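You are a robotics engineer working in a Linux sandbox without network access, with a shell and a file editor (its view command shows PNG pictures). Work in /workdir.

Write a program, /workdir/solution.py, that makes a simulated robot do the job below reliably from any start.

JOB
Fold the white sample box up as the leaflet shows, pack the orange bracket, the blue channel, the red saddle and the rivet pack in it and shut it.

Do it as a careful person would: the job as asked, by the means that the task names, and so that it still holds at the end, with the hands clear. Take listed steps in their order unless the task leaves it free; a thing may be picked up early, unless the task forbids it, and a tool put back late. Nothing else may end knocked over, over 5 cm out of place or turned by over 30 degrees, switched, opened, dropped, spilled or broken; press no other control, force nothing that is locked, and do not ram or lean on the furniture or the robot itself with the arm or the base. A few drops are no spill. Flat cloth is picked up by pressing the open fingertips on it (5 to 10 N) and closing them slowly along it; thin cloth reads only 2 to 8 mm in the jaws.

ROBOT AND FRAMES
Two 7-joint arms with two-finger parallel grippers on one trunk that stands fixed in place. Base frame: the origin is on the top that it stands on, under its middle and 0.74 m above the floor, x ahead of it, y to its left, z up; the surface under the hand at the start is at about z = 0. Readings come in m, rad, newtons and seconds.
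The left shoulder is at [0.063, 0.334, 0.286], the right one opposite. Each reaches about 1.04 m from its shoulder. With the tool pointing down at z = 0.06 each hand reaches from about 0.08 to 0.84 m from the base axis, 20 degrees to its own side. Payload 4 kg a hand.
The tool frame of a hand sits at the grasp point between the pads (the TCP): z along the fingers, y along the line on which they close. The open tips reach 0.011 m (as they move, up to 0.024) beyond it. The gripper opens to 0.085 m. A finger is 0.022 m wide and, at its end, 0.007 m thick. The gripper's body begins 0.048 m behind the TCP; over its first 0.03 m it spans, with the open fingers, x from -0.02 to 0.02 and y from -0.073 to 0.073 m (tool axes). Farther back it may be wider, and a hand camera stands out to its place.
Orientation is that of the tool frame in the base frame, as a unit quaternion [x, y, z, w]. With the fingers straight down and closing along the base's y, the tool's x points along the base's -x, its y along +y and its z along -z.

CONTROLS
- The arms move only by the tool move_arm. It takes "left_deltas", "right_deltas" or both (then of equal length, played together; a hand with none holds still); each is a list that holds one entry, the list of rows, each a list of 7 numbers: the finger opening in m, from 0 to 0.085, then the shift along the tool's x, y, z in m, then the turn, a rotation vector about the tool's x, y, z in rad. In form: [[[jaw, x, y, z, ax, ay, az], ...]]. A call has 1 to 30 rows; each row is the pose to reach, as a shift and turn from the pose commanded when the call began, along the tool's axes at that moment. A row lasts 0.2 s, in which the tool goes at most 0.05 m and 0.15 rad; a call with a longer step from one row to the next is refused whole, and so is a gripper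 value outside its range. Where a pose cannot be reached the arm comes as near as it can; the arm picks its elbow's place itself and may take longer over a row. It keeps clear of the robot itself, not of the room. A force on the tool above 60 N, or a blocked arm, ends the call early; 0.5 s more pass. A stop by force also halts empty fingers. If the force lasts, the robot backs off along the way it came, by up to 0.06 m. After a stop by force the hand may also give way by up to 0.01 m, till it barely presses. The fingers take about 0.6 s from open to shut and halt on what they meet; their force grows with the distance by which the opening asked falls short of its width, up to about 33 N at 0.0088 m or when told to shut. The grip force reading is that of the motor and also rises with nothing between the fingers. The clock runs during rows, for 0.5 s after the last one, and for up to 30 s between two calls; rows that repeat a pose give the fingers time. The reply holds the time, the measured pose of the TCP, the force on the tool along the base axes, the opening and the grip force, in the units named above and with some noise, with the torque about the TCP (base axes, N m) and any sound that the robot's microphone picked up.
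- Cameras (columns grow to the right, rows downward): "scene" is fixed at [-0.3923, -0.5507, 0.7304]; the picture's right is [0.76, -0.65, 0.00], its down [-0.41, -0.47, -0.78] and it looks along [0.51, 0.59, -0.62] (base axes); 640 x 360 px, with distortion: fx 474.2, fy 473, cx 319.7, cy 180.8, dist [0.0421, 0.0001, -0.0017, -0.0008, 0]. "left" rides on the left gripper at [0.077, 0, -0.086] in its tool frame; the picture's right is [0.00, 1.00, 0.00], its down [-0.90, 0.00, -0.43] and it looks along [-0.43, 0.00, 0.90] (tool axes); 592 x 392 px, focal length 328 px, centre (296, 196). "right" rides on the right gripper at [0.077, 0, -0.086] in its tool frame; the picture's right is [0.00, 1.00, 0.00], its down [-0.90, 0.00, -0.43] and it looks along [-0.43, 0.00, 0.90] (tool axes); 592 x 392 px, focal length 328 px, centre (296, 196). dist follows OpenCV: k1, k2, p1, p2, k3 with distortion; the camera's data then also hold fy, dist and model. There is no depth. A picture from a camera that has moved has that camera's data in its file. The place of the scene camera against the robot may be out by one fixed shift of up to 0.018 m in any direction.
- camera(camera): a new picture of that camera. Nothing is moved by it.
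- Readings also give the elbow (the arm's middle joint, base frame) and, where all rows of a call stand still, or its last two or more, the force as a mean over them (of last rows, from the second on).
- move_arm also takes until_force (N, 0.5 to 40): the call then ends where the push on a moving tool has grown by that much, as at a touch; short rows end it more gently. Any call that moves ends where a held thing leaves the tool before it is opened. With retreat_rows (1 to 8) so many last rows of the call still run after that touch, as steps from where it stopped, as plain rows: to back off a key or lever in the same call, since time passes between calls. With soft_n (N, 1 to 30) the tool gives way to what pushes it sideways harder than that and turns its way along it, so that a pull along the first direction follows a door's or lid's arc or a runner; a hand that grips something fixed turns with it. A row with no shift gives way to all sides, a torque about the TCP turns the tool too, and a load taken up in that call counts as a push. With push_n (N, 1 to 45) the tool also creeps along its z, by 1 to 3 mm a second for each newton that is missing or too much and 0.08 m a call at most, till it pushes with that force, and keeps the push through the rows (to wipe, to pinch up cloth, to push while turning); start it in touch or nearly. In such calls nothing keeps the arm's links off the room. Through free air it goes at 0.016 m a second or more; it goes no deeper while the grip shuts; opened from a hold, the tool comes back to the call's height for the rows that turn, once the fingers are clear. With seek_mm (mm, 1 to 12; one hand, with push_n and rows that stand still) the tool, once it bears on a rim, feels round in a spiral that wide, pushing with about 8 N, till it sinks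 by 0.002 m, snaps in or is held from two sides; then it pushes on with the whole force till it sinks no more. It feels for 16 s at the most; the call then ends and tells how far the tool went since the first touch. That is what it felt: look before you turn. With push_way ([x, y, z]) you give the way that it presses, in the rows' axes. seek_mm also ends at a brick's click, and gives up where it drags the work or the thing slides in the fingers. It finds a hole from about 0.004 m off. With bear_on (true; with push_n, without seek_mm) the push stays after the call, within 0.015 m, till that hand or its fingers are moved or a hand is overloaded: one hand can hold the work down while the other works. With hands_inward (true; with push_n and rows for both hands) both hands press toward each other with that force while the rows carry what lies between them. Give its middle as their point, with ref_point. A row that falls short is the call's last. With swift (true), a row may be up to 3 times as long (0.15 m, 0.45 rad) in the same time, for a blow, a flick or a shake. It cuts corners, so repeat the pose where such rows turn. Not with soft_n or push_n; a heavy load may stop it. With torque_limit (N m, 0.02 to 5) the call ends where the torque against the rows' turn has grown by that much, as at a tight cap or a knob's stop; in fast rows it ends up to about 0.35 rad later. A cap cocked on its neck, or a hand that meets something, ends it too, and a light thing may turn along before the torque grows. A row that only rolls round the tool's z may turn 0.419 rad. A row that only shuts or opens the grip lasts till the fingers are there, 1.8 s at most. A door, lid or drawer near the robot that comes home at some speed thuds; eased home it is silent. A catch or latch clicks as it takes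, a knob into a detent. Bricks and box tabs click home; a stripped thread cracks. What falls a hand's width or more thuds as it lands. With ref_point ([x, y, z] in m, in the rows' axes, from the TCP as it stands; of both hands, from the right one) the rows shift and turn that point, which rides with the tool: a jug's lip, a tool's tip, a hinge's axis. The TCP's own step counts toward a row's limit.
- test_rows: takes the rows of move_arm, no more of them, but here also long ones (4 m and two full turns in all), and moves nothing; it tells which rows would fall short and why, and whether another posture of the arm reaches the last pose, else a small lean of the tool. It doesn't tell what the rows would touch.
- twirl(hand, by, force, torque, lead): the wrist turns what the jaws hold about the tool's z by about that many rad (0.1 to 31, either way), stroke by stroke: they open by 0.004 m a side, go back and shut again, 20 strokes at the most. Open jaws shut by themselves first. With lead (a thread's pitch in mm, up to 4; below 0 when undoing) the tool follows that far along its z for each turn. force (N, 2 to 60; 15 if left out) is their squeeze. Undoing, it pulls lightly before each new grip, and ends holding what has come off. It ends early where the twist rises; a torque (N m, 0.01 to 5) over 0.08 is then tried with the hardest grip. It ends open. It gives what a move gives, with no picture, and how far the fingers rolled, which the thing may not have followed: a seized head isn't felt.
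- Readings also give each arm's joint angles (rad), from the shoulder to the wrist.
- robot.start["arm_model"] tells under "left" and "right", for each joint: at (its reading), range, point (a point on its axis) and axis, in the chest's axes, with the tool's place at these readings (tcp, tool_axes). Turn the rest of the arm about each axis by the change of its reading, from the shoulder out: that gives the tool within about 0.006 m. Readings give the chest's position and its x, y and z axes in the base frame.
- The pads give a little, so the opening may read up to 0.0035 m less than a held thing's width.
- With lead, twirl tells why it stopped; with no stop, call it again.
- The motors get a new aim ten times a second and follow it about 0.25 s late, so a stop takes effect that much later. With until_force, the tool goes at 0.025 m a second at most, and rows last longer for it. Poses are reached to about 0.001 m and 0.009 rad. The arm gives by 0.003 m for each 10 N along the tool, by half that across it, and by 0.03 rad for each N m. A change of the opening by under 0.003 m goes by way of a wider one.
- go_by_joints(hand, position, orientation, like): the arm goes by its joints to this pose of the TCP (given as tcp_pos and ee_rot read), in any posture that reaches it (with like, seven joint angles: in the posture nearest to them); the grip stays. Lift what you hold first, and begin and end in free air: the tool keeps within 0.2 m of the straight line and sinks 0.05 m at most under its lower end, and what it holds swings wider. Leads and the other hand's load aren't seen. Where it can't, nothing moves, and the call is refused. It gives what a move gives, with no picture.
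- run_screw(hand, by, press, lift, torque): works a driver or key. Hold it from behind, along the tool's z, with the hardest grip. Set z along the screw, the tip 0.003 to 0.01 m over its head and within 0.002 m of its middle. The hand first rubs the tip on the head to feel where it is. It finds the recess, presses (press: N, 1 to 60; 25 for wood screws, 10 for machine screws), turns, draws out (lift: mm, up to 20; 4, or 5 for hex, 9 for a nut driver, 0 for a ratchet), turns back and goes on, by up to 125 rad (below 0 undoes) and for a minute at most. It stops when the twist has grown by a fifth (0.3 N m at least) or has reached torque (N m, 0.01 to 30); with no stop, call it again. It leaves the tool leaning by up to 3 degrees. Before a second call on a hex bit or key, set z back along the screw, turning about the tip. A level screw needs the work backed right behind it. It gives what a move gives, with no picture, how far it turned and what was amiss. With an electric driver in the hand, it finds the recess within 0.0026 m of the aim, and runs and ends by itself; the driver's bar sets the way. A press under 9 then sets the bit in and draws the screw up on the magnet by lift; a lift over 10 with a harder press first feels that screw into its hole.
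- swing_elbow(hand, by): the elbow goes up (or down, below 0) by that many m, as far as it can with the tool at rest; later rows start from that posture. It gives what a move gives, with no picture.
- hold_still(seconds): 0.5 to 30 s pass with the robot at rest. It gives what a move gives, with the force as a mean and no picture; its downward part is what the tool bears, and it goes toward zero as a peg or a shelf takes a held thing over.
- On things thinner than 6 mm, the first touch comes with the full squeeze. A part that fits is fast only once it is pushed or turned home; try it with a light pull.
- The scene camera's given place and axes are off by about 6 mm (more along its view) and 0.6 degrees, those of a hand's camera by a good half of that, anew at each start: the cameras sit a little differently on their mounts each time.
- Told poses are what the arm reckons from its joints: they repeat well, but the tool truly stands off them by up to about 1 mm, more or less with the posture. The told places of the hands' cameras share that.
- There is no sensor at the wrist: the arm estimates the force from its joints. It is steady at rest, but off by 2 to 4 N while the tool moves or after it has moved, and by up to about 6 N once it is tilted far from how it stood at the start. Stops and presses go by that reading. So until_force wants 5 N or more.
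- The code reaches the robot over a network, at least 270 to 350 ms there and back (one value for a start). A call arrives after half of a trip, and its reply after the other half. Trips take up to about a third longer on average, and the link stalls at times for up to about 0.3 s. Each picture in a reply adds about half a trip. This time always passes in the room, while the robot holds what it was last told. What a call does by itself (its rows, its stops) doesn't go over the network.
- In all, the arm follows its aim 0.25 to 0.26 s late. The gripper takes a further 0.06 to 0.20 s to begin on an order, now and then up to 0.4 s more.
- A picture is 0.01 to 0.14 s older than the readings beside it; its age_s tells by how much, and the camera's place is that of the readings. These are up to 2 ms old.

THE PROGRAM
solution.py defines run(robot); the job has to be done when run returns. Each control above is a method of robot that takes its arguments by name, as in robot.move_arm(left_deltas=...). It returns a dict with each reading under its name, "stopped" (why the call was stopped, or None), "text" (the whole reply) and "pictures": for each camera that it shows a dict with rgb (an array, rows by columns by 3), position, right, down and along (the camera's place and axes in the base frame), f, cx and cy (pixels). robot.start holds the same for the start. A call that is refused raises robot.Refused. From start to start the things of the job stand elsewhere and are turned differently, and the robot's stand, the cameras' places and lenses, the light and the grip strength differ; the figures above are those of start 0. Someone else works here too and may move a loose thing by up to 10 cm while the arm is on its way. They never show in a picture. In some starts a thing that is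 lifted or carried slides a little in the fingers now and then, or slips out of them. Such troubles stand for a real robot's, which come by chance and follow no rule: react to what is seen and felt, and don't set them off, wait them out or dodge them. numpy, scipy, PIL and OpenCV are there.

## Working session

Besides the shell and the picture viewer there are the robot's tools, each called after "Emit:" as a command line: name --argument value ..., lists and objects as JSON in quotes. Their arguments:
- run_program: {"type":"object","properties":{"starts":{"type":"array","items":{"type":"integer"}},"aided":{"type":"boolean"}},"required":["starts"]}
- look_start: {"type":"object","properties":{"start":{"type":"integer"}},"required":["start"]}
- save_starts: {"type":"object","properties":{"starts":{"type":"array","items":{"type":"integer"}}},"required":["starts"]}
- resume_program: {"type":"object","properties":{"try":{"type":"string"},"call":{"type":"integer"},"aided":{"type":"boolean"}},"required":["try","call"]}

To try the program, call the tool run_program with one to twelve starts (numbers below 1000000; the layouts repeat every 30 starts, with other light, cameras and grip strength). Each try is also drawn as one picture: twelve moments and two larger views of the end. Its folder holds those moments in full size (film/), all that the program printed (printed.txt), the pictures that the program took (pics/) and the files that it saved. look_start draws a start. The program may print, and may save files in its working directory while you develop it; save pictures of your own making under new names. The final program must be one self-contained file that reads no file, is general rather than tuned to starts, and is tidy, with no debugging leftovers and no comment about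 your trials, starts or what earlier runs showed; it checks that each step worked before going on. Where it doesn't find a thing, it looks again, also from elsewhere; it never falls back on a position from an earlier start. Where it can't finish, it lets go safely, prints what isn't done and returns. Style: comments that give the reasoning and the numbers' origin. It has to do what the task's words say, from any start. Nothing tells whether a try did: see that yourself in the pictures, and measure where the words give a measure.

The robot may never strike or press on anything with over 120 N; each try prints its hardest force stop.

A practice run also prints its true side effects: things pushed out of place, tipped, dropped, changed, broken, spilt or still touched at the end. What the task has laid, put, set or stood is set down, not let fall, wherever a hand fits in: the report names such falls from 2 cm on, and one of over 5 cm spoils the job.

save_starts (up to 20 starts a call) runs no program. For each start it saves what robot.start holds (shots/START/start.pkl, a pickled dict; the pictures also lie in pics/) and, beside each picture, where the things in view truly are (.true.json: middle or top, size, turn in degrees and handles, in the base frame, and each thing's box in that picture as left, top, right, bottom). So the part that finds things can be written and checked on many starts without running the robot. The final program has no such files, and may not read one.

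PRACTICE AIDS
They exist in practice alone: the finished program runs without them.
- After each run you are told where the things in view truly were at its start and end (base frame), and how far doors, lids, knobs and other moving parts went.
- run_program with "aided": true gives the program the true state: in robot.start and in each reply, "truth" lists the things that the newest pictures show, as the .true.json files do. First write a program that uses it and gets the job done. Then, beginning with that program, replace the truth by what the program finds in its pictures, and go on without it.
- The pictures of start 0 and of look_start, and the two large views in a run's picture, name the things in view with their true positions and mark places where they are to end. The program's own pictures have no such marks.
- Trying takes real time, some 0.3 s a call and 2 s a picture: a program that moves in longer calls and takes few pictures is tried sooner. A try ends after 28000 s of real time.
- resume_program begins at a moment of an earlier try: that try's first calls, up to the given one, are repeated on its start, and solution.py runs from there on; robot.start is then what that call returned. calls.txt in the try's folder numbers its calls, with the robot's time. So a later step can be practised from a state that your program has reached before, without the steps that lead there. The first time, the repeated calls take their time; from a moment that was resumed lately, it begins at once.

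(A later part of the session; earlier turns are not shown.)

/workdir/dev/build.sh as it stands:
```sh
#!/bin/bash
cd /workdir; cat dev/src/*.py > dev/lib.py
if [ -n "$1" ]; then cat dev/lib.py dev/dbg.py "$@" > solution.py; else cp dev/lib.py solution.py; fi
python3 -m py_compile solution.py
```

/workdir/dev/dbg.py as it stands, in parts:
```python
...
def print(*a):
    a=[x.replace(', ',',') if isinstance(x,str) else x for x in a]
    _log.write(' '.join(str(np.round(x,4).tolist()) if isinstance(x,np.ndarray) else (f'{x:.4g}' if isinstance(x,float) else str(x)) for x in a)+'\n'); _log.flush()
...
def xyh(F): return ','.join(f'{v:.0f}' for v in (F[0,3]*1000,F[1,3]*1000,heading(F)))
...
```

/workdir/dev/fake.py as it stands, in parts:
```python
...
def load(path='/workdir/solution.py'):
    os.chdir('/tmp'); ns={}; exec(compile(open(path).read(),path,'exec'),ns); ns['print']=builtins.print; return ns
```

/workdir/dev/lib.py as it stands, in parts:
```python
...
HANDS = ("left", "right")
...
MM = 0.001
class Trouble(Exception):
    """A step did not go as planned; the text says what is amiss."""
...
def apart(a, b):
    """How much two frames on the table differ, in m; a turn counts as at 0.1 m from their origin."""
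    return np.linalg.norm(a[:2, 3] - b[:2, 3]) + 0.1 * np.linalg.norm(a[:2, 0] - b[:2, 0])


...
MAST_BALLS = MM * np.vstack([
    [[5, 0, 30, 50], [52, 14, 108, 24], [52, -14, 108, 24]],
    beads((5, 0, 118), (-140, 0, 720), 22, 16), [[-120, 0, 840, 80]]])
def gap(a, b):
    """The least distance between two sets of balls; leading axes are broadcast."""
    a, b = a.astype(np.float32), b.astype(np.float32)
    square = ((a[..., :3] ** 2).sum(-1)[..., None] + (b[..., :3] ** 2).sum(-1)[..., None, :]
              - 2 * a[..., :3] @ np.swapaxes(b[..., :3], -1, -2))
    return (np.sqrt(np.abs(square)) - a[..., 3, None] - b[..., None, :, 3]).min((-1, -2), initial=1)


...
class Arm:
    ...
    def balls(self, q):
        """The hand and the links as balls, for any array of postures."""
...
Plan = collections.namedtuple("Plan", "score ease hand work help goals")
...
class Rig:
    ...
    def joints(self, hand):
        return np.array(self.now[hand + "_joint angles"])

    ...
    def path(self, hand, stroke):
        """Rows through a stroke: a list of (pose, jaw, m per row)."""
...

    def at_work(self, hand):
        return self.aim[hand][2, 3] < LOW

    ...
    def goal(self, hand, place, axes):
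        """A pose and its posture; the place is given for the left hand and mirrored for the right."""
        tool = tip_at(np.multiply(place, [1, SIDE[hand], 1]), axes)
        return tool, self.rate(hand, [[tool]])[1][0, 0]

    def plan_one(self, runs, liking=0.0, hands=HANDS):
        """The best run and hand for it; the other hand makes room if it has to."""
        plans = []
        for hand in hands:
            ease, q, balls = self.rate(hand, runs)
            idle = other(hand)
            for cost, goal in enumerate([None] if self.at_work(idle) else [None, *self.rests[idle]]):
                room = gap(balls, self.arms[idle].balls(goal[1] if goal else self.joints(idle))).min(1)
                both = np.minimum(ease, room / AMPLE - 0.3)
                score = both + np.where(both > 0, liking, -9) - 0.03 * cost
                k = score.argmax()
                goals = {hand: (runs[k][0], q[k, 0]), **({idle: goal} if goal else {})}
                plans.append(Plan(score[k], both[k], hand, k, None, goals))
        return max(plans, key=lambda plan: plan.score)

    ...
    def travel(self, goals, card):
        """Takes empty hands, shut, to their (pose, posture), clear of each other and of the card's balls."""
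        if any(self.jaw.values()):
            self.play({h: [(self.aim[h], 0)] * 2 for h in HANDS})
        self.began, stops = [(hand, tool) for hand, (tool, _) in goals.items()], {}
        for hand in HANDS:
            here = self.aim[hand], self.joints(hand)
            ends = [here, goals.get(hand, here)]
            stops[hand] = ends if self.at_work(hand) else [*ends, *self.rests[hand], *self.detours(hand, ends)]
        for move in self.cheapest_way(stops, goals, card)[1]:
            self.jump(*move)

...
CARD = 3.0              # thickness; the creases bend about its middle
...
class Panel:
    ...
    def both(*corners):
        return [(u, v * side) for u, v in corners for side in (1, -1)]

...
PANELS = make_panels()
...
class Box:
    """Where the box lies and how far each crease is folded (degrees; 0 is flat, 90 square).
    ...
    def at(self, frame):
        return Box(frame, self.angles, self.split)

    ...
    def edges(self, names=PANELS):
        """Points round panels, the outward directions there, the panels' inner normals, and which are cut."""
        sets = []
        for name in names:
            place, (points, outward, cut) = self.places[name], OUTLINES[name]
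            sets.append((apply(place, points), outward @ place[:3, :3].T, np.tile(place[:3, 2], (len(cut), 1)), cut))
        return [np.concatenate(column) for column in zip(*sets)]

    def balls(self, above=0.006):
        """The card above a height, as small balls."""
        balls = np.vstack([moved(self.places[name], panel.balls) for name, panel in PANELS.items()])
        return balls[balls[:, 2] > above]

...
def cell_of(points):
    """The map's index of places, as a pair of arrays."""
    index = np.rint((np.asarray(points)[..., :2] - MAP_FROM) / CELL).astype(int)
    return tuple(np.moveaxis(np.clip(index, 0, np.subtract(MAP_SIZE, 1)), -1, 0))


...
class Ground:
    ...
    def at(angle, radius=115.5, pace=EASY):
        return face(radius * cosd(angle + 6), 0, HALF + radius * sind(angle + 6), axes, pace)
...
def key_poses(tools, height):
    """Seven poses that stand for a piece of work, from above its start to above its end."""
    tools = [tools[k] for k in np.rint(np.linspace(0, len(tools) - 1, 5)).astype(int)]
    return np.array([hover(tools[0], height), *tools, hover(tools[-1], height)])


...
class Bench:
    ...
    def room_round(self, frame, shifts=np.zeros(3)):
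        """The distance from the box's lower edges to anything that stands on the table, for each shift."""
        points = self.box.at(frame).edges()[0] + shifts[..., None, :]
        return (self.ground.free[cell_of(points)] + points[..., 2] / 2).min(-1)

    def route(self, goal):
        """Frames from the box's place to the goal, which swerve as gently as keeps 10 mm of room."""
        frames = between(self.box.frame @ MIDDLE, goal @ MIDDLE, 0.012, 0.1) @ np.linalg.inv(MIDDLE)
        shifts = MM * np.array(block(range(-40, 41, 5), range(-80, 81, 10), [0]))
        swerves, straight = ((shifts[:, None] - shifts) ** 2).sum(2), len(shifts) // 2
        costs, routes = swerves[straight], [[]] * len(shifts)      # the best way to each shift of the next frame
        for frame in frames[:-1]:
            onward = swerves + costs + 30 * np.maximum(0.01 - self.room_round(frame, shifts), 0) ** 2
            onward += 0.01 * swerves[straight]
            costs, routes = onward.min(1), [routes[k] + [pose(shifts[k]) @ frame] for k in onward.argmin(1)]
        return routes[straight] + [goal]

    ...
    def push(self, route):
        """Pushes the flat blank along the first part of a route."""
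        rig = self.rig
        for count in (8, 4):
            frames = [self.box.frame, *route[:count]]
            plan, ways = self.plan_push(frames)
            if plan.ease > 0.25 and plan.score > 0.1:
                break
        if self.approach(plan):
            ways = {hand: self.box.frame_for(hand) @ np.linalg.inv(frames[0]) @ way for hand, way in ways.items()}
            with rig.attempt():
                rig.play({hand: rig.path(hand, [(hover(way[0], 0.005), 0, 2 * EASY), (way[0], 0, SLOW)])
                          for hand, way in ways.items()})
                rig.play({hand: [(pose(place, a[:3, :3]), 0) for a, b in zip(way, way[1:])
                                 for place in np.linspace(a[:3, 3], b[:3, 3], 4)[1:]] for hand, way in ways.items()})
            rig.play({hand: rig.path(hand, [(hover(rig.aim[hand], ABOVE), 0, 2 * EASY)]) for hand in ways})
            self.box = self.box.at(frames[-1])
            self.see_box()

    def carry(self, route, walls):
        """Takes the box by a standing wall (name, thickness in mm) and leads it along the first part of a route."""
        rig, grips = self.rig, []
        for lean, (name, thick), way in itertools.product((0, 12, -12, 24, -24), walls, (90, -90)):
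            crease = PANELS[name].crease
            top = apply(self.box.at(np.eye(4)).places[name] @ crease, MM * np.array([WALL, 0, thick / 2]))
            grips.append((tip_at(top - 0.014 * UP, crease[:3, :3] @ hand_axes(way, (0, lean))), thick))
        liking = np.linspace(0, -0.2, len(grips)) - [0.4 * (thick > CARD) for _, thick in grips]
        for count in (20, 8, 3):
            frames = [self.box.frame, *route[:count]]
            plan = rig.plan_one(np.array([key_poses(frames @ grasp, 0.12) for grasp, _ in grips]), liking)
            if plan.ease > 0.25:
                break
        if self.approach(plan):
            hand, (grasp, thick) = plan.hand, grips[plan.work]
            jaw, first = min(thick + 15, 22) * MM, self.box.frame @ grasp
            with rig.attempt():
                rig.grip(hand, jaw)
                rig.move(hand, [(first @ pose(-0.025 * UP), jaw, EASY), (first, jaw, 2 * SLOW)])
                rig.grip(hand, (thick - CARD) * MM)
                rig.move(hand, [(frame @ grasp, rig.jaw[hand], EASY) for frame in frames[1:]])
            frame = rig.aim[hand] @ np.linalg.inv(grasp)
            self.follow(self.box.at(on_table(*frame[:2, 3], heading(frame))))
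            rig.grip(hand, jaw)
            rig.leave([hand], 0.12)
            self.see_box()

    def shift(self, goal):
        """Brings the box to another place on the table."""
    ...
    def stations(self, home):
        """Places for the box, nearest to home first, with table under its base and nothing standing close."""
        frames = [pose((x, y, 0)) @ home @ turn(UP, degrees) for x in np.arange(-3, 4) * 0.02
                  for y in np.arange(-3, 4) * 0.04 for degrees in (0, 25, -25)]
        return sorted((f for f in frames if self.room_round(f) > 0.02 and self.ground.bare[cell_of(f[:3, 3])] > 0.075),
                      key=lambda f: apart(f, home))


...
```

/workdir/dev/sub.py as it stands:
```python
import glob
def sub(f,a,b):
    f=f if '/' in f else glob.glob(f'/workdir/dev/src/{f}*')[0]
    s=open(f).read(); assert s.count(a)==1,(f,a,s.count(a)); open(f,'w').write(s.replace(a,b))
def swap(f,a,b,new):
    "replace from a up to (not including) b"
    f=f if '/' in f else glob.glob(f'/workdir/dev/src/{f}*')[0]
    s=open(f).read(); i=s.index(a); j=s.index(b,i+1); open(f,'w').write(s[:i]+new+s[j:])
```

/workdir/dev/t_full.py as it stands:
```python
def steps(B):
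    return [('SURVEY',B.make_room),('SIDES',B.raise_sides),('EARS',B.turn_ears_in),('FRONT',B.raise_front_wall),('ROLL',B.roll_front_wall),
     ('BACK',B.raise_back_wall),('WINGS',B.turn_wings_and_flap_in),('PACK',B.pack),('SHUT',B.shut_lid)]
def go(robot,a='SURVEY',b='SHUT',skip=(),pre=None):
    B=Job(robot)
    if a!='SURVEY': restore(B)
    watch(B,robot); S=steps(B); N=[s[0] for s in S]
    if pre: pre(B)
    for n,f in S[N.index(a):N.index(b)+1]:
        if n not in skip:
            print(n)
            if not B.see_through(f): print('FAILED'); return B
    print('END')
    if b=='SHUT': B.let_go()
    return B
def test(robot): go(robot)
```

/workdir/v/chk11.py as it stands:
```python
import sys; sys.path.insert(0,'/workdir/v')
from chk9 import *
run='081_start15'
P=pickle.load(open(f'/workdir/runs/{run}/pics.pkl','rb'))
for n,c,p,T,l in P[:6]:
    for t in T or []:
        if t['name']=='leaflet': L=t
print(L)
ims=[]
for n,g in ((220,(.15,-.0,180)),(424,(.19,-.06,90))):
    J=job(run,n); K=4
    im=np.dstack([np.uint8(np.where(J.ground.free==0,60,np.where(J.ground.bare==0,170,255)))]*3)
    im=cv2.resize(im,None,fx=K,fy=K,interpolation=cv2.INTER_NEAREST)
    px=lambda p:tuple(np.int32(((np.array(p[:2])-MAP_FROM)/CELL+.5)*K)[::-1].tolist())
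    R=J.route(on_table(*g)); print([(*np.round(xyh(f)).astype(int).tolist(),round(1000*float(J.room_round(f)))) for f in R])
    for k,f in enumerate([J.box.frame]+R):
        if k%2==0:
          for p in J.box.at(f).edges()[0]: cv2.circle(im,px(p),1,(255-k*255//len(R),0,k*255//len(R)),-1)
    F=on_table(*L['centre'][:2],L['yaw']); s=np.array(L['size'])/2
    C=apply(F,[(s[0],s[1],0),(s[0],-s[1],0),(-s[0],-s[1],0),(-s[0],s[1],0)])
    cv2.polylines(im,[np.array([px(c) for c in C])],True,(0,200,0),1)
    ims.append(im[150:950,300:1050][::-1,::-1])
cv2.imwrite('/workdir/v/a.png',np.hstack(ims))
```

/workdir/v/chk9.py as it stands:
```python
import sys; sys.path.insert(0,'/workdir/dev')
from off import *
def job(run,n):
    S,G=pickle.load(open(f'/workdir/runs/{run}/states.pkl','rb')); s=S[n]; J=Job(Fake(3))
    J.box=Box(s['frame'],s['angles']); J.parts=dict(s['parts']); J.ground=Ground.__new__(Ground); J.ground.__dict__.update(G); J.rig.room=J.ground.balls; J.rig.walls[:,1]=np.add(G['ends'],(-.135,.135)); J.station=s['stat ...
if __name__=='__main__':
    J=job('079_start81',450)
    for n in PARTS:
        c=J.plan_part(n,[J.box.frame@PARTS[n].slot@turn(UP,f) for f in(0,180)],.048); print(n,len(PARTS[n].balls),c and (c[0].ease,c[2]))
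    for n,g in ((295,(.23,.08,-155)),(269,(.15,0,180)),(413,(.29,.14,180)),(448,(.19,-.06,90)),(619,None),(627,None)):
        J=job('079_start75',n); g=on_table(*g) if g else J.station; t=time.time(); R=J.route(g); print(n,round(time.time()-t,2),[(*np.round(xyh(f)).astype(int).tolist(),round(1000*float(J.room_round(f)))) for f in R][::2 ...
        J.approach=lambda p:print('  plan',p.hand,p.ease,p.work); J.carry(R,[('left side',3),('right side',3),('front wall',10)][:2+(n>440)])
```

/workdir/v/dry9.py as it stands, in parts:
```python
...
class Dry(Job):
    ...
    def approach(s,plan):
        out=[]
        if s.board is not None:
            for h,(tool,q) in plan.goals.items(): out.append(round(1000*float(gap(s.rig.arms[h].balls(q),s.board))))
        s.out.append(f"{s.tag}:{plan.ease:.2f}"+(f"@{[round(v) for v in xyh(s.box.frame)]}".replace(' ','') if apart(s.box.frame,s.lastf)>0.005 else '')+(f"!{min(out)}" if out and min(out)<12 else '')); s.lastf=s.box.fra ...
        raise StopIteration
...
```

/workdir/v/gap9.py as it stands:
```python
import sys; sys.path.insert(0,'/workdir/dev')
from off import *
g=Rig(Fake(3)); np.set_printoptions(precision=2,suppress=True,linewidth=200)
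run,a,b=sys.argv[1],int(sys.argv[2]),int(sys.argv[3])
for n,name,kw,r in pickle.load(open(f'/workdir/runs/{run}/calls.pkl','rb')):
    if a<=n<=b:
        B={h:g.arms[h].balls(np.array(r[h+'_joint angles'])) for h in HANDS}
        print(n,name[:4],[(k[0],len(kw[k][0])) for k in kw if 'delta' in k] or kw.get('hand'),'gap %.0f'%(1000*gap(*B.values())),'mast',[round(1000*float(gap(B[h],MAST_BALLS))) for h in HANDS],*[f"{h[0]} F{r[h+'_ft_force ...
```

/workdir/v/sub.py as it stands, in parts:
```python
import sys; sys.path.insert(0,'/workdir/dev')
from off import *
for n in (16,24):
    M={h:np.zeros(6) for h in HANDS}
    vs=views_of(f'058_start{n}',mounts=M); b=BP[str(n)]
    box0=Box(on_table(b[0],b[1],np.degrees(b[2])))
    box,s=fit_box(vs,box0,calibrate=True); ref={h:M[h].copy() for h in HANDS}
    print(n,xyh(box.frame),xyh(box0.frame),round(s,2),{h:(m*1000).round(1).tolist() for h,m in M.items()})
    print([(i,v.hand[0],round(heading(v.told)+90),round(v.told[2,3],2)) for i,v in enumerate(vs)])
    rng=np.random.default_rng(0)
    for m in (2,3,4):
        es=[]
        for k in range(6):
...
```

View /workdir/v/a.png

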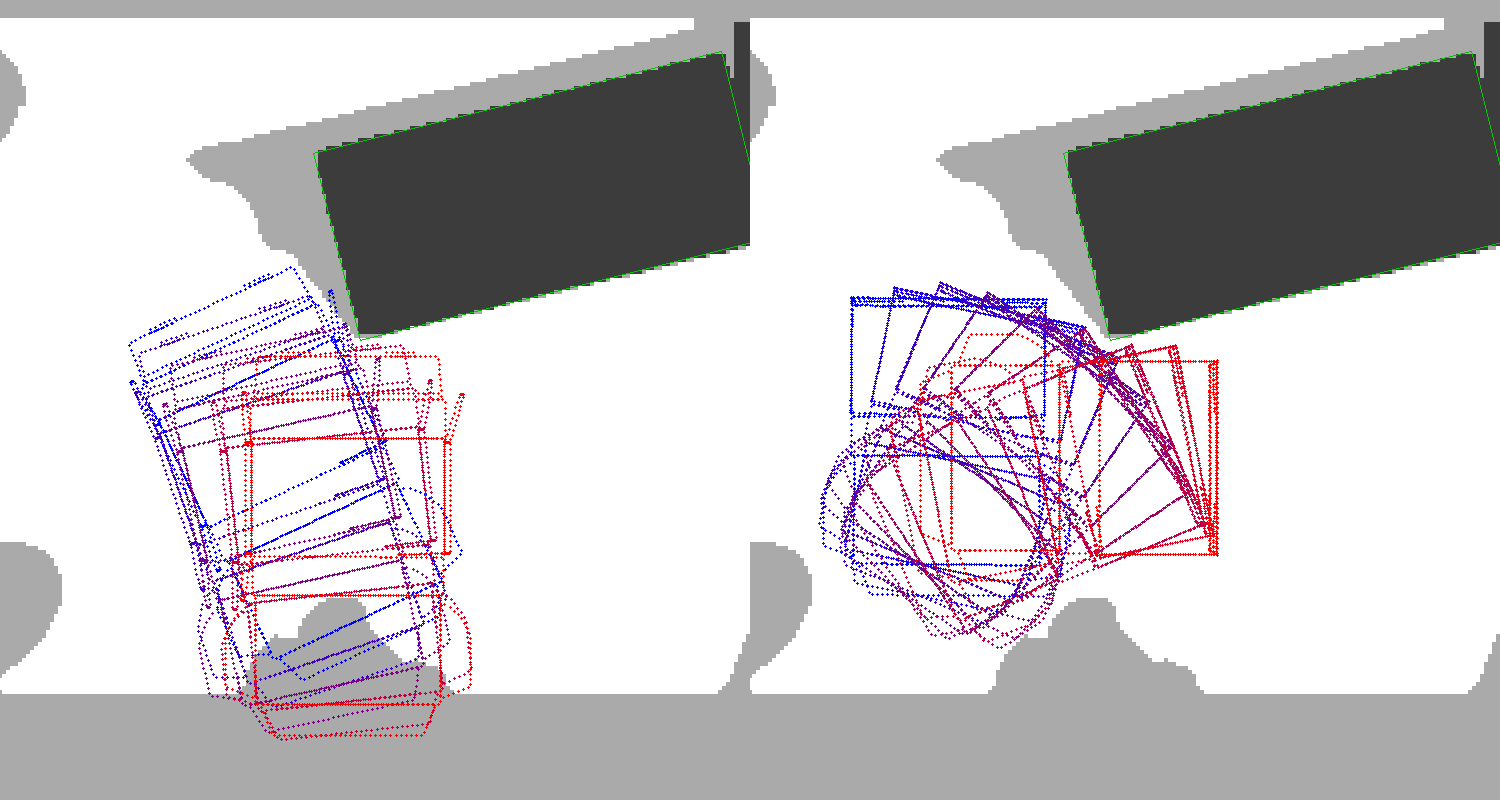

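```bash
cd /workdir; cat > v/chk12.py <<'E'
import sys,glob; sys.path.insert(0,'/workdir/v')
from chk9 import *
out=[]
for f in sorted(glob.glob('/workdir/runs/0[78]*/states.pkl')):
    try: S,G=pickle.load(open(f,'rb'))
    except Exception: continue
    best=(9,)
    for n,s in S.items():
        if set(s['angles'])!=set(PANELS): continue
        p=Box(s['frame'],s['angles']).edges()[0]; p=p[p[:,2]>.005]
        if len(p): best=min(best,(round(float(np.linalg.norm(p[:,:2]-[.005,0],axis=1).min()-.05),3),n,np.round(xyh(s['frame'])).tolist()))
    out.append((best,f.split('/')[3]))
for o in sorted(out)[:10]: print(o)
E
python3 v/chk12.py; sed -n '/^PACK/,/^SHUT/p' runs/081_start1/log.txt | cut -c1-170; python3 v/gap9.py 081_start1 400 424 | cut -c1-210
```

```text
((0.021, 445, [190.0, 20.0, 65.0]), '081_start15')
((0.021, 494, [190.0, 18.0, 65.0]), '081_start75')
((0.023, 473, [191.0, 20.0, 65.0]), '079_start75')
((0.032, 204, [158.0, 31.0, -155.0]), '078_start45')
((0.035, 398, [228.0, -59.0, 115.0]), '079_start50')
((0.036, 462, [232.0, -60.0, 116.0]), '079_start52')
((0.037, 405, [231.0, -60.0, 115.0]), '079_start53')
((0.041, 582, [219.0, -83.0, 106.0]), '078_start32')
((0.042, 423, [219.0, -82.0, 105.0]), '079_start33')
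((0.042, 496, [218.0, -83.0, 104.0]), '079_start72')
PACK
#370 t1060 box 232,-64,90 s0.85 e-0.7-0.0-0.3
#378 t1075 box 250,-0,0 s0.85 e-0.8-0.6-0.0 BW=36/44
#383 t1090 blu 174,-285,-112 e[1,1] 1 
#392 t1111 blu 254,-22,-180 e[0,1] 0 
#394 t1111 box 251,0,0 s0.78 e-0.1-0.1+0.3 BW=42/43
#407 t1144 ora SOUGHT 243,-350,160 e[0,-1] 3 
   [415 move_arm] left hand out of reach,approached as far as the arm can: row 16 (row 16: the arm would meet the other arm; short by 0.005 m and 0.035 rad)
Broke off a try: a pose is out of reach
   [418 move_arm] left hand out of reach,approached as far as the arm can: row 3 (row 3: the arm would meet the other arm; short by 0.023 m and 0.0 rad)
Trouble: a pose is out of reach
   [419 move_arm] left hand out of reach,approached as far as the arm can: row 1 (row 1: the arm would meet the other arm; short by 0.021 m and 0.0 rad)
Broke off a try: a pose is out of reach
   [421 move_arm] left hand out of reach,approached as far as the arm can: row 1 (row 1: the arm would meet the other arm; short by 0.012 m and 0.0 rad)
Broke off a try: a pose is out of reach
   TRAVEL cost 63
#431 t1214 box 250,0,0 s0.86 e-0.7-0.5+0.3 BW=44/43
#446 t1258 ora SOUGHT 250,-166,85 e[0,0] -0 
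#448 t1258 box 250,-0,0 s0.85 e-1.2-0.6+0.3
#452 t1277 ora 251,-165,84 e[1,1] -1 
#461 t1297 ora 255,64,2 e[1,2] -0 
#463 t1297 box 251,2,0 s0.73 e+0.3+1.4+0.2 BW=42/43
#467 t1314 riv 277,-252,-97 e[1,0] -1 
   [472 move_arm] stopped in row 16 (left hand): the force on the tool changed by as much as was asked; the commanded pose now lies on the row's line,as far along as the 
#476 t1336 riv 256,21,1 e[1,1] 1 
#478 t1336 box 250,-3,1 s0.82 e-1.5-2.9+1.4
#483 t1358 red 180,292,39 e[0,0] -0 
   [488 move_arm] stopped in row 16 (right hand): the force on the tool changed by as much as was asked; the commanded pose now lies on the row's line,as far along as the
#492 t1380 red 256,-67,1 e[0,-1] -0 
#494 t1380 box 251,-1,-0 s0.70 e-0.5-1.3-0.2
SHUT
400 go_b left gap 413 mast [269, 269] l F[-1.6, 1.4, -0.6] q[-1.18  0.21 -2.18  1.53  0.58  1.46 -0.98] r F[0.6, -0.6, 0.0] q[-0.21  0.17  0.04  1.14 -0.04  1.7   0.25] 
401 go_b right gap 167 mast [269, 269] l F[-1.5, 2.0, -1.8] q[-1.18  0.21 -2.18  1.53  0.58  1.46 -0.98] r F[0.0, -2.5, 1.7] q[-1.16  0.21 -2.17  1.53  0.58  1.46 -0.98] 
404 go_b right gap 188 mast [269, 269] l F[-1.8, 1.6, -1.3] q[-1.18  0.21 -2.17  1.52  0.58  1.46 -0.98] r F[0.2, 0.1, -1.0] q[-1.04  0.18 -1.96  1.47  0.17  1.74 -0.9 ] 
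405 go_b left gap 165 mast [269, 269] l F[1.2, 1.0, -1.0] q[-1.06  0.18 -1.98  1.48  0.16  1.73 -0.9 ] r F[-0.2, -0.1, -1.0] q[-1.04  0.18 -1.96  1.47  0.17  1.74 -0.9 ] 
408 go_b right gap 411 mast [269, 269] l F[1.2, 0.3, -1.2] q[-1.06  0.18 -1.97  1.47  0.16  1.73 -0.89] r F[0.1, 0.6, 0.3] q[-0.26  0.17 -0.02  1.14 -0.03  1.7   0.24] 
409 go_b left gap 51 mast [138, 269] l F[-0.2, 0.0, -1.0] q[ 1.25  1.24 -0.43  0.35  0.4   1.58 -2.57] r F[-0.5, 0.2, -0.1] q[-0.26  0.17 -0.02  1.14 -0.03  1.7   0.24] 
410 go_b right gap 16 mast [138, 269] l F[-0.2, -0.6, -0.9] q[ 1.25  1.24 -0.43  0.35  0.4   1.58 -2.57] r F[-0.5, -0.5, 0.9] q[-1.    0.2  -1.96  1.48  0.19  1.74 -0.93] 
411 move [('l', 3)] gap 19 mast [135, 269] l F[0.8, -0.4, 0.1] q[ 1.25  1.25 -0.43  0.33  0.41  1.59 -2.57] r F[-1.0, 0.3, 0.5] q[-1.    0.2  -1.96  1.48  0.19  1.74 -0.93] 
412 move [('l', 5)] gap 22 mast [138, 269] l F[0.4, -0.7, 1.0] q[ 1.24  1.27 -0.41  0.43  0.4   1.47 -2.62] r F[-1.0, 0.3, 0.2] q[-1.    0.2  -1.96  1.48  0.19  1.74 -0.93] 
413 move [('l', 8)] gap 36 mast [136, 269] l F[-0.5, -0.1, 0.5] q[ 1.23  1.31 -0.4   0.49  0.4   1.38 -2.63] r F[-1.3, -0.3, 0.0] q[-1.    0.2  -1.96  1.48  0.19  1.74 -0.93] 
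414 move [('l', 3)] gap 36 mast [136, 269] l F[0.4, 0.1, 1.2] q[ 1.23  1.31 -0.4   0.49  0.39  1.38 -2.63] r F[-1.7, -0.6, -0.3] q[-1.    0.2  -1.96  1.48  0.19  1.74 -0.93] 
415 move [('l', 28)] gap 11 mast [171, 269] l F[0.1, 0.1, -0.6] q[ 0.62  1.48 -1.71  1.5   1.48  1.71 -2.09] r F[-1.1, -0.3, -0.1] q[-1.    0.2  -1.96  1.48  0.19  1.74 -0.93] 
416 move [('l', 16)] gap 50 mast [169, 269] l F[0.0, 0.0, -0.7] q[ 0.61  1.55 -1.67  1.52  1.55  1.67 -2.1 ] r F[-1.3, -0.9, -0.9] q[-1.    0.2  -1.96  1.48  0.19  1.74 -0.93] 
417 move [('l', 3)] gap 51 mast [169, 269] l F[1.1, 0.0, -0.4] q[ 0.61  1.55 -1.67  1.52  1.55  1.67 -2.1 ] r F[-1.2, -1.2, -0.9] q[-1.    0.2  -1.96  1.48  0.19  1.74 -0.93] 
418 move [('l', 4)] gap 11 mast [172, 269] l F[1.1, 0.2, -0.9] q[ 0.62  1.48 -1.72  1.5   1.49  1.73 -2.09] r F[-1.3, -1.3, -0.9] q[-1.    0.2  -1.96  1.48  0.19  1.74 -0.93] 
419 move [('l', 6)] gap 12 mast [171, 269] l F[0.8, 0.4, -0.8] q[ 0.62  1.49 -1.72  1.5   1.49  1.73 -2.09] r F[-0.9, -1.4, -1.0] q[-1.    0.2  -1.96  1.48  0.19  1.74 -0.93] 
420 move [('r', 1)] gap 12 mast [171, 269] l F[0.7, 0.2, -0.8] q[ 0.62  1.49 -1.72  1.5   1.49  1.73 -2.09] r F[-1.1, -1.3, -1.0] q[-1.    0.2  -1.96  1.48  0.19  1.74 -0.93] 
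421 move [('l', 13)] gap 12 mast [171, 269] l F[0.7, 0.3, -0.6] q[ 0.62  1.49 -1.72  1.5   1.49  1.73 -2.09] r F[-0.5, -1.1, -0.6] q[-1.    0.2  -1.96  1.48  0.19  1.74 -0.93] 
422 move [('r', 4)] gap 31 mast [171, 269] l F[0.4, 0.0, -0.8] q[ 0.62  1.49 -1.72  1.5   1.49  1.73 -2.09] r F[0.7, 0.5, -0.7] q[-1.08  0.3  -2.1   1.45  0.27  1.84 -0.97] 
423 move [('l', 2), ('r', 2)] gap 32 mast [172, 269] l F[0.4, -0.2, -1.0] q[ 0.62  1.49 -1.72  1.5   1.49  1.73 -2.09] r F[0.9, 0.1, -1.2] q[-1.08  0.3  -2.1   1.45  0.27  1.84 -0.97] 
424 go_b left gap 287 mast [269, 269] l F[0.0, 0.3, -1.1] q[-0.67  0.26 -1.32  1.78  0.27  1.31 -0.71] r F[0.5, -0.2, 0.1] q[-1.08  0.3  -2.1   1.45  0.27  1.84 -0.97] 
```

```bash
cd /workdir; cat > /tmp/e.py <<'E'
import sys; sys.path.insert(0,'/workdir/dev')
from sub import *
sub('30','''            for cost, goal in enumerate([None] if self.at_work(idle) else [None, *self.rests[idle]]):
                room = gap(balls, self.arms[idle].balls(goal[1] if goal else self.joints(idle))).min(1)
''','''            for cost, stop in enumerate([self.here(idle)] + ([] if self.at_work(idle) else self.rests[idle])):
                room = gap(balls, self.arms[idle].balls(stop[1])).min(1)
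''')
sub('30','''                goals = {hand: (runs[k][0], q[k, 0]), **({idle: goal} if goal else {})}
                plans.append(Plan(score[k], both[k], hand, k, None, goals))
''','''                plans.append(Plan(score[k], both[k], hand, k, None, {hand: (runs[k][0], q[k, 0]), idle: stop}))
''')
sub('30','''    def at_work(self, hand):
''','''    def here(self, hand):
        return self.aim[hand], self.joints(hand)

    def at_work(self, hand):
''')
sub('30','''        self.began, stops = [(hand, tool) for hand, (tool, _) in goals.items()], {}
        for hand in HANDS:
            here = self.aim[hand], self.joints(hand)
            ends = [here, goals.get(hand, here)]
''','''        goals = {hand: goal for hand, goal in goals.items() if not np.array_equal(goal[0], self.aim[hand])}
        self.began, stops = [(hand, tool) for hand, (tool, _) in goals.items()], {}
        for hand in HANDS:
            ends = [self.here(hand), goals.get(hand, self.here(hand))]
''')
sub('55','''        """The distance from the box's lower edges to anything that stands on the table, for each shift."""
        points = self.box.at(frame).edges()[0] + shifts[..., None, :]
        return (self.ground.free[cell_of(points)] + points[..., 2] / 2).min(-1)
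''','''        """The distance from the box to the leaning leaflet and from its walls to the mast, for each shift."""
        points = self.box.at(frame).edges()[0] + shifts[..., None, :]
        mast = np.linalg.norm(points - MAST_BALLS[0, :3], axis=-1) - MAST_BALLS[0, 3] + (points[..., 2] < CARD * MM)
        return np.minimum(self.ground.free[cell_of(points)] + points[..., 2] / 2, mast).min(-1)
''')
sub('55','keeps 10 mm of room','keeps 25 mm of room')
sub('55','np.maximum(0.01 - self.room_round','np.maximum(0.025 - self.room_round')
E
python3 /tmp/e.py; dev/build.sh; sed -i 's/(424,(.19,-.06,90)))/(424,(.19,-.06,90)),(246,(.23,.08,-155)),(554,None),(562,None))/; s/R=J.route(on_table(\*g))/R=J.route(on_table(*g) if g else J.station)/; s/np.hstack(ims)/cv2.resize(np.vstack([np.hstack(ims[:3]),np.hstack(ims[3:]+ims[:1])]),None,fx=.7,fy=.7,interpolation=cv2.INTER_AREA)/' v/chk11.py; sed -n '/^WINGS/,$p' runs/081_start15/log.txt | cut -c1-140;  python3 v/chk11.py
```

```text
WINGS
#463 t1250 box 189,21,65 s0.95 tilt45 e+0.8-0.0+0.1 BW=46/0
#473 t1279 box 189,21,65 s0.96 tilt45 e+1.2+0.0-0.0 BW=46/44 LW=91/90
#477 t1294 box 189,22,65 s0.91 tilt44 e+1.2+0.1-0.3 BW=44/44
#487 t1323 box 189,23,65 s0.89 tilt44 e+0.9+0.1-0.5 RW=6/4
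#491 t1328 box 189,23,65 s0.92 tilt44 e+1.1-0.1-0.5
   press r 0.0105 [-2.3, -2.3, 20.3]
#501 t1358 box 188,25,65 s0.91 tilt44 e+1.3+0.0+0.0 RW=91/89
#505 t1371 box 190,23,66 s0.85 tilt43 e-0.4-1.9+0.4
#513 t1384 box 232,-60,116 s0.86 tilt42 e-0.4-1.9+0.3 BW=42/44
#518 t1397 box 231,-61,116 s0.95 tilt44 e+1.2-0.6-0.0 BW=44/44
#528 t1426 box 233,-61,116 s0.96 tilt44 e+0.8-1.0+0.3
#532 t1431 box 232,-61,116 s0.97 tilt44 e+0.5-0.2+0.1
#542 t1460 box 232,-61,116 s0.96 tilt44 e+1.0-0.5-0.3 FL=50/51
#545 t1466 box 233,-61,116 s0.88 tilt44 e+1.0-1.2+0.1
#549 t1473 box 234,-62,116 s0.86 e-0.2-1.5+0.4
PACK
#554 t1491 box 233,-64,116 s0.70 e-1.4+0.3+0.1 BW=41/43
#562 t1512 box 208,-5,5 s0.72 e-1.3+0.3-0.1 WT=90/80 IW=90/99
#566 t1524 box 208,-5,8 s0.72 e-2.1+0.4+1.9
#574 t1540 box 217,-1,-0 s0.82 e+3.2-0.1-0.1 BW=44/42
#580 t1566 blu 244,324,102 e[1,-1] 1 
#589 t1587 blu 221,-25,180 e[1,-1] -0 
#591 t1587 box 220,3,6 s0.80 e+1.0-1.0-0.0 BW=40/41
#596 t1602 ora 373,421,70 e[1,1] -1 
#605 t1624 ora 218,67,6 e[1,2] -0 
#616 t1663 BOX SOUGHT 216,4,6 s0.83 e-2.1+0.1+0.2
#620 t1680 riv 374,323,-158 e[1,-1] -1 
#630 t1704 riv 219,21,-174 e[1,-1] 0 
#632 t1704 box 219,4,6 s0.85 e+0.2+0.1+0.3
#637 t1722 red 211,-380,-102 e[0,-1] 1 
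   [641 move_arm] stopped in row 7 (right hand): the held thing left the tool; the commanded pose is now the measured one
Broke off a try: stopped in row 7 (right hand): the held thing left the tool; the commanded pose is now the measured one
   holds False 0.027 0.0121
#645 t1736 red 213,-381,-103 e[0,-1] -0 
#647 t1736 box 221,4,6 s0.89 e+2.5+0.0+0.6
#651 t1750 red 214,-382,77 e[1,-2] -0 
#660 t1772 red 235,-64,-162 e[4,-5] 12 
#662 t1772 box 219,4,6 s0.77 e+0.4-0.0-0.2
#666 t1784 red 232,-59,6 e[1,0] 0 
#676 t1808 red 230,-61,3 e[1,-1] -2 
#678 t1808 box 219,4,6 s0.78 e+0.5+0.1-0.1
SHUT
   plan r ease 0.32 w2 hNone
#684 t1822 box 220,3,6 s0.86 e+1.0-1.3+0.1
#692 t1839 box 201,-86,105 s0.84 e-0.5-2.1-0.0
   plan l ease 0.45 w2 h1
#697 t1856 box 200,-86,105 s0.83 e+0.0-1.3-0.0
#715 t1904 box 198,-86,105 s0.77 e-0.3+1.0-0.0 BW=86/89 LID=98/92 FL=90/88 RB=88/89
#717 t1904 box 198,-87,105 s0.81 e-0.5+0.9+0.0
END
{'name': 'leaflet', 'centre': [0.452, -0.193, 0.133], 'size': [0.42, 0.193, 0.265], 'yaw': -76.0, 'tilt': 0, 'foot_top_z': [0.0, 0.265]}
[(197, 88, -158, 27), (179, 88, -161, 30), (162, 78, -164, 28), (148, 69, -168, 26), (135, 49, -171, 29), (142, 29, -174, 25), (144, 10, -177, 25), (150, 0, 180, 21)]
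[(286, 135, 174, 39), (277, 120, 168, 26), (268, 116, 163, 28), (263, 101, 157, 33), (258, 87, 152, 39), (252, 73, 146, 41), (246, 59, 140, 40), (234, 45, 135, 38), (223, 32, 129, 33), (211, 29, 124, 33), (199, 26, 118, 30), (186, 24, 112, 26), (184, 3, 107, 25), (186, -19, 101, 26), (188, -40, 96, 30), (190, -60, 90, 29)]
[(145, 7, -177, 25), (140, 26, -174, 25), (138, 46, -171, 25), (147, 65, -169, 23), (166, 74, -166, 27), (180, 73, -163, 26), (198, 82, -160, 31), (217, 81, -158, 27), (230, 80, -155, 22)]
[(201, -85, 110, 21), (199, -85, 105, 26), (196, -85, 99, 29), (194, -84, 94, 29), (192, -83, 88, 25), (189, -82, 83, 25), (182, -80, 77, 27), (180, -78, 72, 27), (178, -75, 66, 27), (176, -72, 61, 26), (174, -69, 55, 25), (172, -75, 50, 26), (176, -81, 44, 25), (180, -76, 38, 25), (180, -72, 33, 25), (180, -57, 28, 26), (185, -42, 22, 26), (191, -26, 16, 25), (197, -11, 11, 25), (203, -6, 6, 26), (210, 0, 0, 26)]
[(210, 0, 0, 26)]
```

View /workdir/v/a.png

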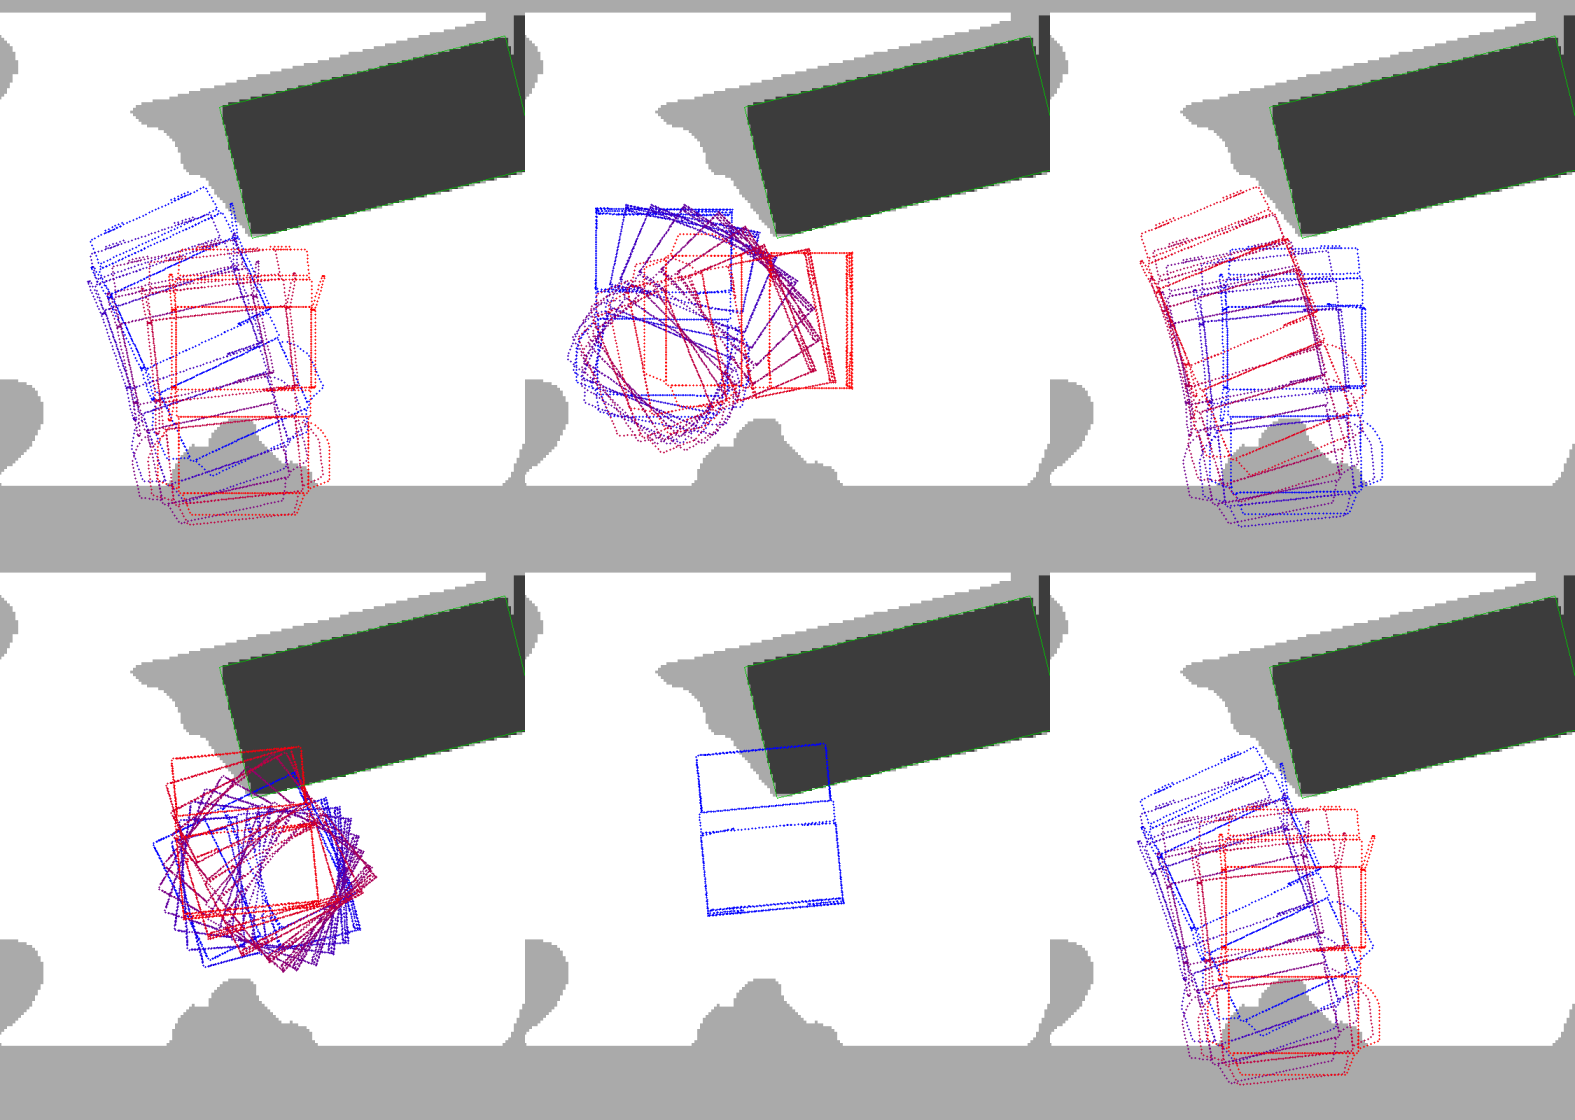

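```bash
cd /workdir; cat > /tmp/e.py <<'E'
import sys; sys.path.insert(0,'/workdir/dev')
from sub import *
swap('55','''        """The distance from the box to the leaning''','''    def route(''','''        """The distance from the box to what stands on the table, for each shift.

        The leaflet leans away by over half of any height, and flat card passes under the mast's foot.
        """
        points = self.box.at(frame).edges()[0] + shifts[..., None, :]
        mast = np.linalg.norm(points - MAST_BALLS[0, :3], axis=-1) - MAST_BALLS[0, 3] + (points[..., 2] < CARD * MM)
        return np.minimum(self.ground.free[cell_of(points - points[..., 2:] * [0.5, 0, 0])], mast).min(-1)

''')
sub('55','''        return sorted((f for f in frames if self.room_round(f) > 0.02 and self.ground.bare[cell_of(f[:3, 3])] > 0.075),
                      key=lambda f: apart(f, home))
''','''        frames = [f for f in frames if self.room_round(f) > 0.02 and self.ground.bare[cell_of(f[:3, 3])] > 0.075]
        if not frames:
            raise Trouble("there is no room for the box")
        return sorted(frames, key=lambda frame: apart(frame, home))
''')
E
python3 /tmp/e.py; dev/build.sh; cat > v/chk13.py <<'E'
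import sys,glob; sys.path.insert(0,'/workdir/v')
from chk9 import *
for run in ('081_start15','081_start75','081_start24'):
    ev=[]
    for n,name,kw,r in pickle.load(open(f'/workdir/runs/{run}/calls.pkl','rb')):
        for k in kw:
            if 'delta' in k and len(kw[k][0])==3 and abs(kw[k][0][0][0]-.007)<1e-4: ev.append((n,'GRIP',r[k[:-7]+'_width']))
    last=0
    for n,c,p,T,l in pickle.load(open(f'/workdir/runs/{run}/pics.pkl','rb')):
        for t in T or []:
            if t['name'].endswith('wall top') and abs(t['now']-last)>.4 and t['now']>60: last=t['now']; ev.append((n,'wt',last))
    print(run,sorted(ev))
E
python3 v/chk13.py; cat v/dry9.py
```

```text
081_start15 [(418, 'wt', 86.7), (427, 'GRIP', 0.0097), (432, 'wt', 84.1), (440, 'GRIP', 0.0097), (444, 'wt', 82.0), (512, 'wt', 81.6), (557, 'GRIP', 0.0097), (561, 'wt', 79.5)]
081_start75 [(467, 'wt', 84.6), (476, 'GRIP', 0.0095), (481, 'wt', 81.9), (489, 'GRIP', 0.0095), (493, 'wt', 79.8), (632, 'wt', 79.3), (664, 'GRIP', 0.0095), (668, 'wt', 77.0)]
081_start24 [(350, 'wt', 85.0), (391, 'wt', 84.6)]
# dry run of the planning of all two-handed steps on a recorded ground
import sys; sys.path.insert(0,'/workdir/dev')
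from off import *
import lib
def ground_of(run):
    S,G=pickle.load(open(f'/workdir/runs/{run}/states.pkl','rb')); s=S[min(S)]
    V=views_of(run,range(0,14),dict(s['mounts']))[:4]
    T={}
    for v in V: T.update(v.truth)
    return V,s,T
def board(t):
    F=on_table(*t['centre'][:2],t['yaw']+90)
    return moved(F,np.array([(-.0965+.153*k,y,.265*k,0.0) for k in np.linspace(0,1,30) for y in np.linspace(-.21,.21,40)]))
class Dry(Job):
    def travel(s,goals): pass
    def shift(s,goal): s.box=s.box.at(goal)
    def approach(s,plan):
        out=[]
        if s.board is not None:
            for h,(tool,q) in plan.goals.items(): out.append(round(1000*float(gap(s.rig.arms[h].balls(q),s.board))))
        s.out.append(f"{s.tag}:{plan.ease:.2f}"+(f"@{[round(v) for v in xyh(s.box.frame)]}".replace(' ','') if apart(s.box.frame,s.lastf)>0.005 else '')+(f"!{min(out)}" if out and min(out)<12 else '')); s.lastf=s.box.frame
        raise StopIteration
for run in sys.argv[1:]:
    V,s,T=ground_of(run); J=Dry(Fake(3)); J.box=Box(s['frame']); J.map_ground(V); J.board=board(T['leaflet']) if 'leaflet' in T else None
    J.out=[]; J.lastf=np.eye(4); J.rock=lambda t:None; t0=time.time()
    def do(tag,f,**after):
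        J.tag=tag
        try: f()
        except (StopIteration,RuntimeError): pass
        J.box=J.box.folded({k.replace('_',' '):v for k,v in after.items()})
    J.settle(TRAY_PLACE)
    do('LS',J.raise_sides,left_side=83); do('RS',J.raise_sides,right_side=83)
    for n in EARS.values(): do(''.join(w[0] for w in n.split()[:2]),J.turn_ears_in,**{n:88})
    do('FW',J.raise_front_wall,front_wall=46); do('crimp',J.roll_front_wall,front_wall=39,wall_top=4,inner_wall=37)
    do('roll',J.lock_front_wall,front_wall=90,wall_top=90,inner_wall=90); do('back',J.raise_back_wall,base=45,back_wall=45)
    do('LW',J.turn_wings_and_flap_in,left_wing=90); do('RW',J.turn_wings_and_flap_in,right_wing=90); do('flap',J.turn_wings_and_flap_in,flap=50,base=0)
    do('shut',J.shut_lid)
    print(run,len(J.ground.balls),*J.out,f'{time.time()-t0:.0f}s',flush=True)
```

```bash
cd /workdir; cat > /tmp/e.py <<'E'
import sys; sys.path.insert(0,'/workdir/dev')
from sub import *
swap('55','''        liking = np.linspace(0, -0.2, len(grips)) - [0.4''','''        if self.approach(plan):
            hand, (grasp''','''        # The double wall is the last resort, as each grip on it works its tabs out by 0.3 mm.
        liking = np.linspace(0, -0.2, len(grips)) - [0.9 * (thick > CARD) for _, thick in grips]
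        legs = [[self.box.frame, *route[:count]] for count in (20, 8, 3)]
        plans = [rig.plan_one(np.array([key_poses(leg @ grasp, 0.12) for grasp, _ in grips]), liking) for leg in legs]
        plan, frames = max(zip(plans, legs), key=lambda option: min(option[0].score, 0.2) + len(option[1]) / 500)
''')
E
python3 /tmp/e.py; dev/build.sh; python3 dev/lint.py; sed -i "s/    do('shut',J.shut_lid)/    J.settle(PACK_PLACE); J.out.append('pack@'+str([round(v) for v in xyh(J.box.frame)])); do('shut',J.shut_lid)/" v/dry9.py; (python3 v/dry9.py 081_start15 081_start24 081_start25 081_start1 & python3 v/dry9.py 079_start50 079_start52 079_start53 079_start72; wait)
```

```text
module {'SWIVELS', 'MOUNT'}
undefined set()
081_start15 168 LS:0.32@[150,0,180] RS:0.32 lb:0.71@[230,120,180] lf:0.91@[150,0,180] rb:0.64@[210,80,-155] rf:0.60@[150,0,180] FW:0.75@[150,80,180] crimp:0.85@[210,60,180] roll:0.56@[290,140,180] back:1.00@[190,20,65] LW:0.63 RW:1.00 flap:0.37 pack@[250, 120, 0] shut:0.45@[200,-85,105] 10s
079_start50 155 LS:0.71@[210,0,180] RS:0.65 lb:0.59@[210,40,180] lf:0.99 rb:0.82@[190,-40,155] rf:0.49 FW:0.72 crimp:0.92@[230,60,180] roll:0.56@[230,20,180] back:1.00@[230,-60,90] LW:0.57 RW:0.52@[190,-60,90] flap:0.65@[230,-60,115] pack@[250, 0, 0] shut:0.45@[220,-85,105] 9s
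081_start24 152 LS:0.71@[210,0,180] RS:0.65 lb:0.51@[230,0,180] lf:0.99 rb:0.49 rf:1.00 FW:0.78 crimp:0.92@[230,60,180] roll:0.56@[230,20,180] back:1.00@[230,-60,90] LW:0.57 RW:0.71@[210,-60,90] flap:0.59 pack@[250, 0, 0] shut:0.45@[220,-85,105] 4s
081_start25 167 LS:0.71@[210,0,180] RS:0.65 lb:0.51@[230,0,180] lf:0.99 rb:0.49 rf:1.00 FW:0.47 crimp:0.92@[230,60,180] roll:0.56@[230,20,180] back:1.00@[230,-60,90] LW:0.57 RW:0.59@[210,-60,90] flap:0.41 pack@[250, 0, 0] shut:0.45@[220,-85,105] 4s
079_start52 173 LS:0.71@[210,0,180] RS:0.65 lb:0.59@[210,40,180] lf:0.99 rb:0.82@[190,-40,155] rf:0.48 FW:0.72 crimp:0.92@[230,60,180] roll:0.56@[230,20,180] back:1.00@[230,-60,90] LW:0.57 RW:0.78 flap:0.65@[230,-60,115] pack@[250, 0, 0] shut:0.45@[220,-85,105] 9s
081_start1 1 LS:0.71@[210,0,180] RS:0.65 lb:0.51@[230,0,180] lf:0.99 rb:0.49 rf:1.00 FW:0.86@[230,-60,90] crimp:0.92@[230,60,180] roll:0.56@[230,20,180] back:1.00@[230,-60,90] LW:0.57 RW:0.72 flap:0.70 pack@[250, 0, 0] shut:0.45@[220,-85,105] 3s
079_start53 153 LS:0.71@[210,0,180] RS:0.65 lb:0.51@[230,0,180] lf:0.99 rb:0.49 rf:1.00 FW:0.38 crimp:0.92@[230,60,180] roll:0.56@[230,20,180] back:1.00@[230,-60,90] LW:0.57 RW:0.52@[190,-60,90] flap:0.65@[230,-60,115] pack@[250, 0, 0] shut:0.45@[220,-85,105] 4s
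079_start72 1 LS:0.71@[210,0,180] RS:0.65 lb:0.59@[210,40,180] lf:0.99 rb:0.86@[210,0,155] rf:0.95 FW:0.94@[210,-20,90] crimp:0.92@[230,60,180] roll:0.27 back:0.76@[210,-60,90] LW:0.64 RW:0.71 flap:0.59 pack@[210, 0, 0] shut:0.45@[220,-85,105] 7s
```

```bash
cd /workdir; rm -rf dev/src_082; cp -r dev/src dev/src_082; dev/build.sh dev/t_full.py
```

```text
(no output)
```

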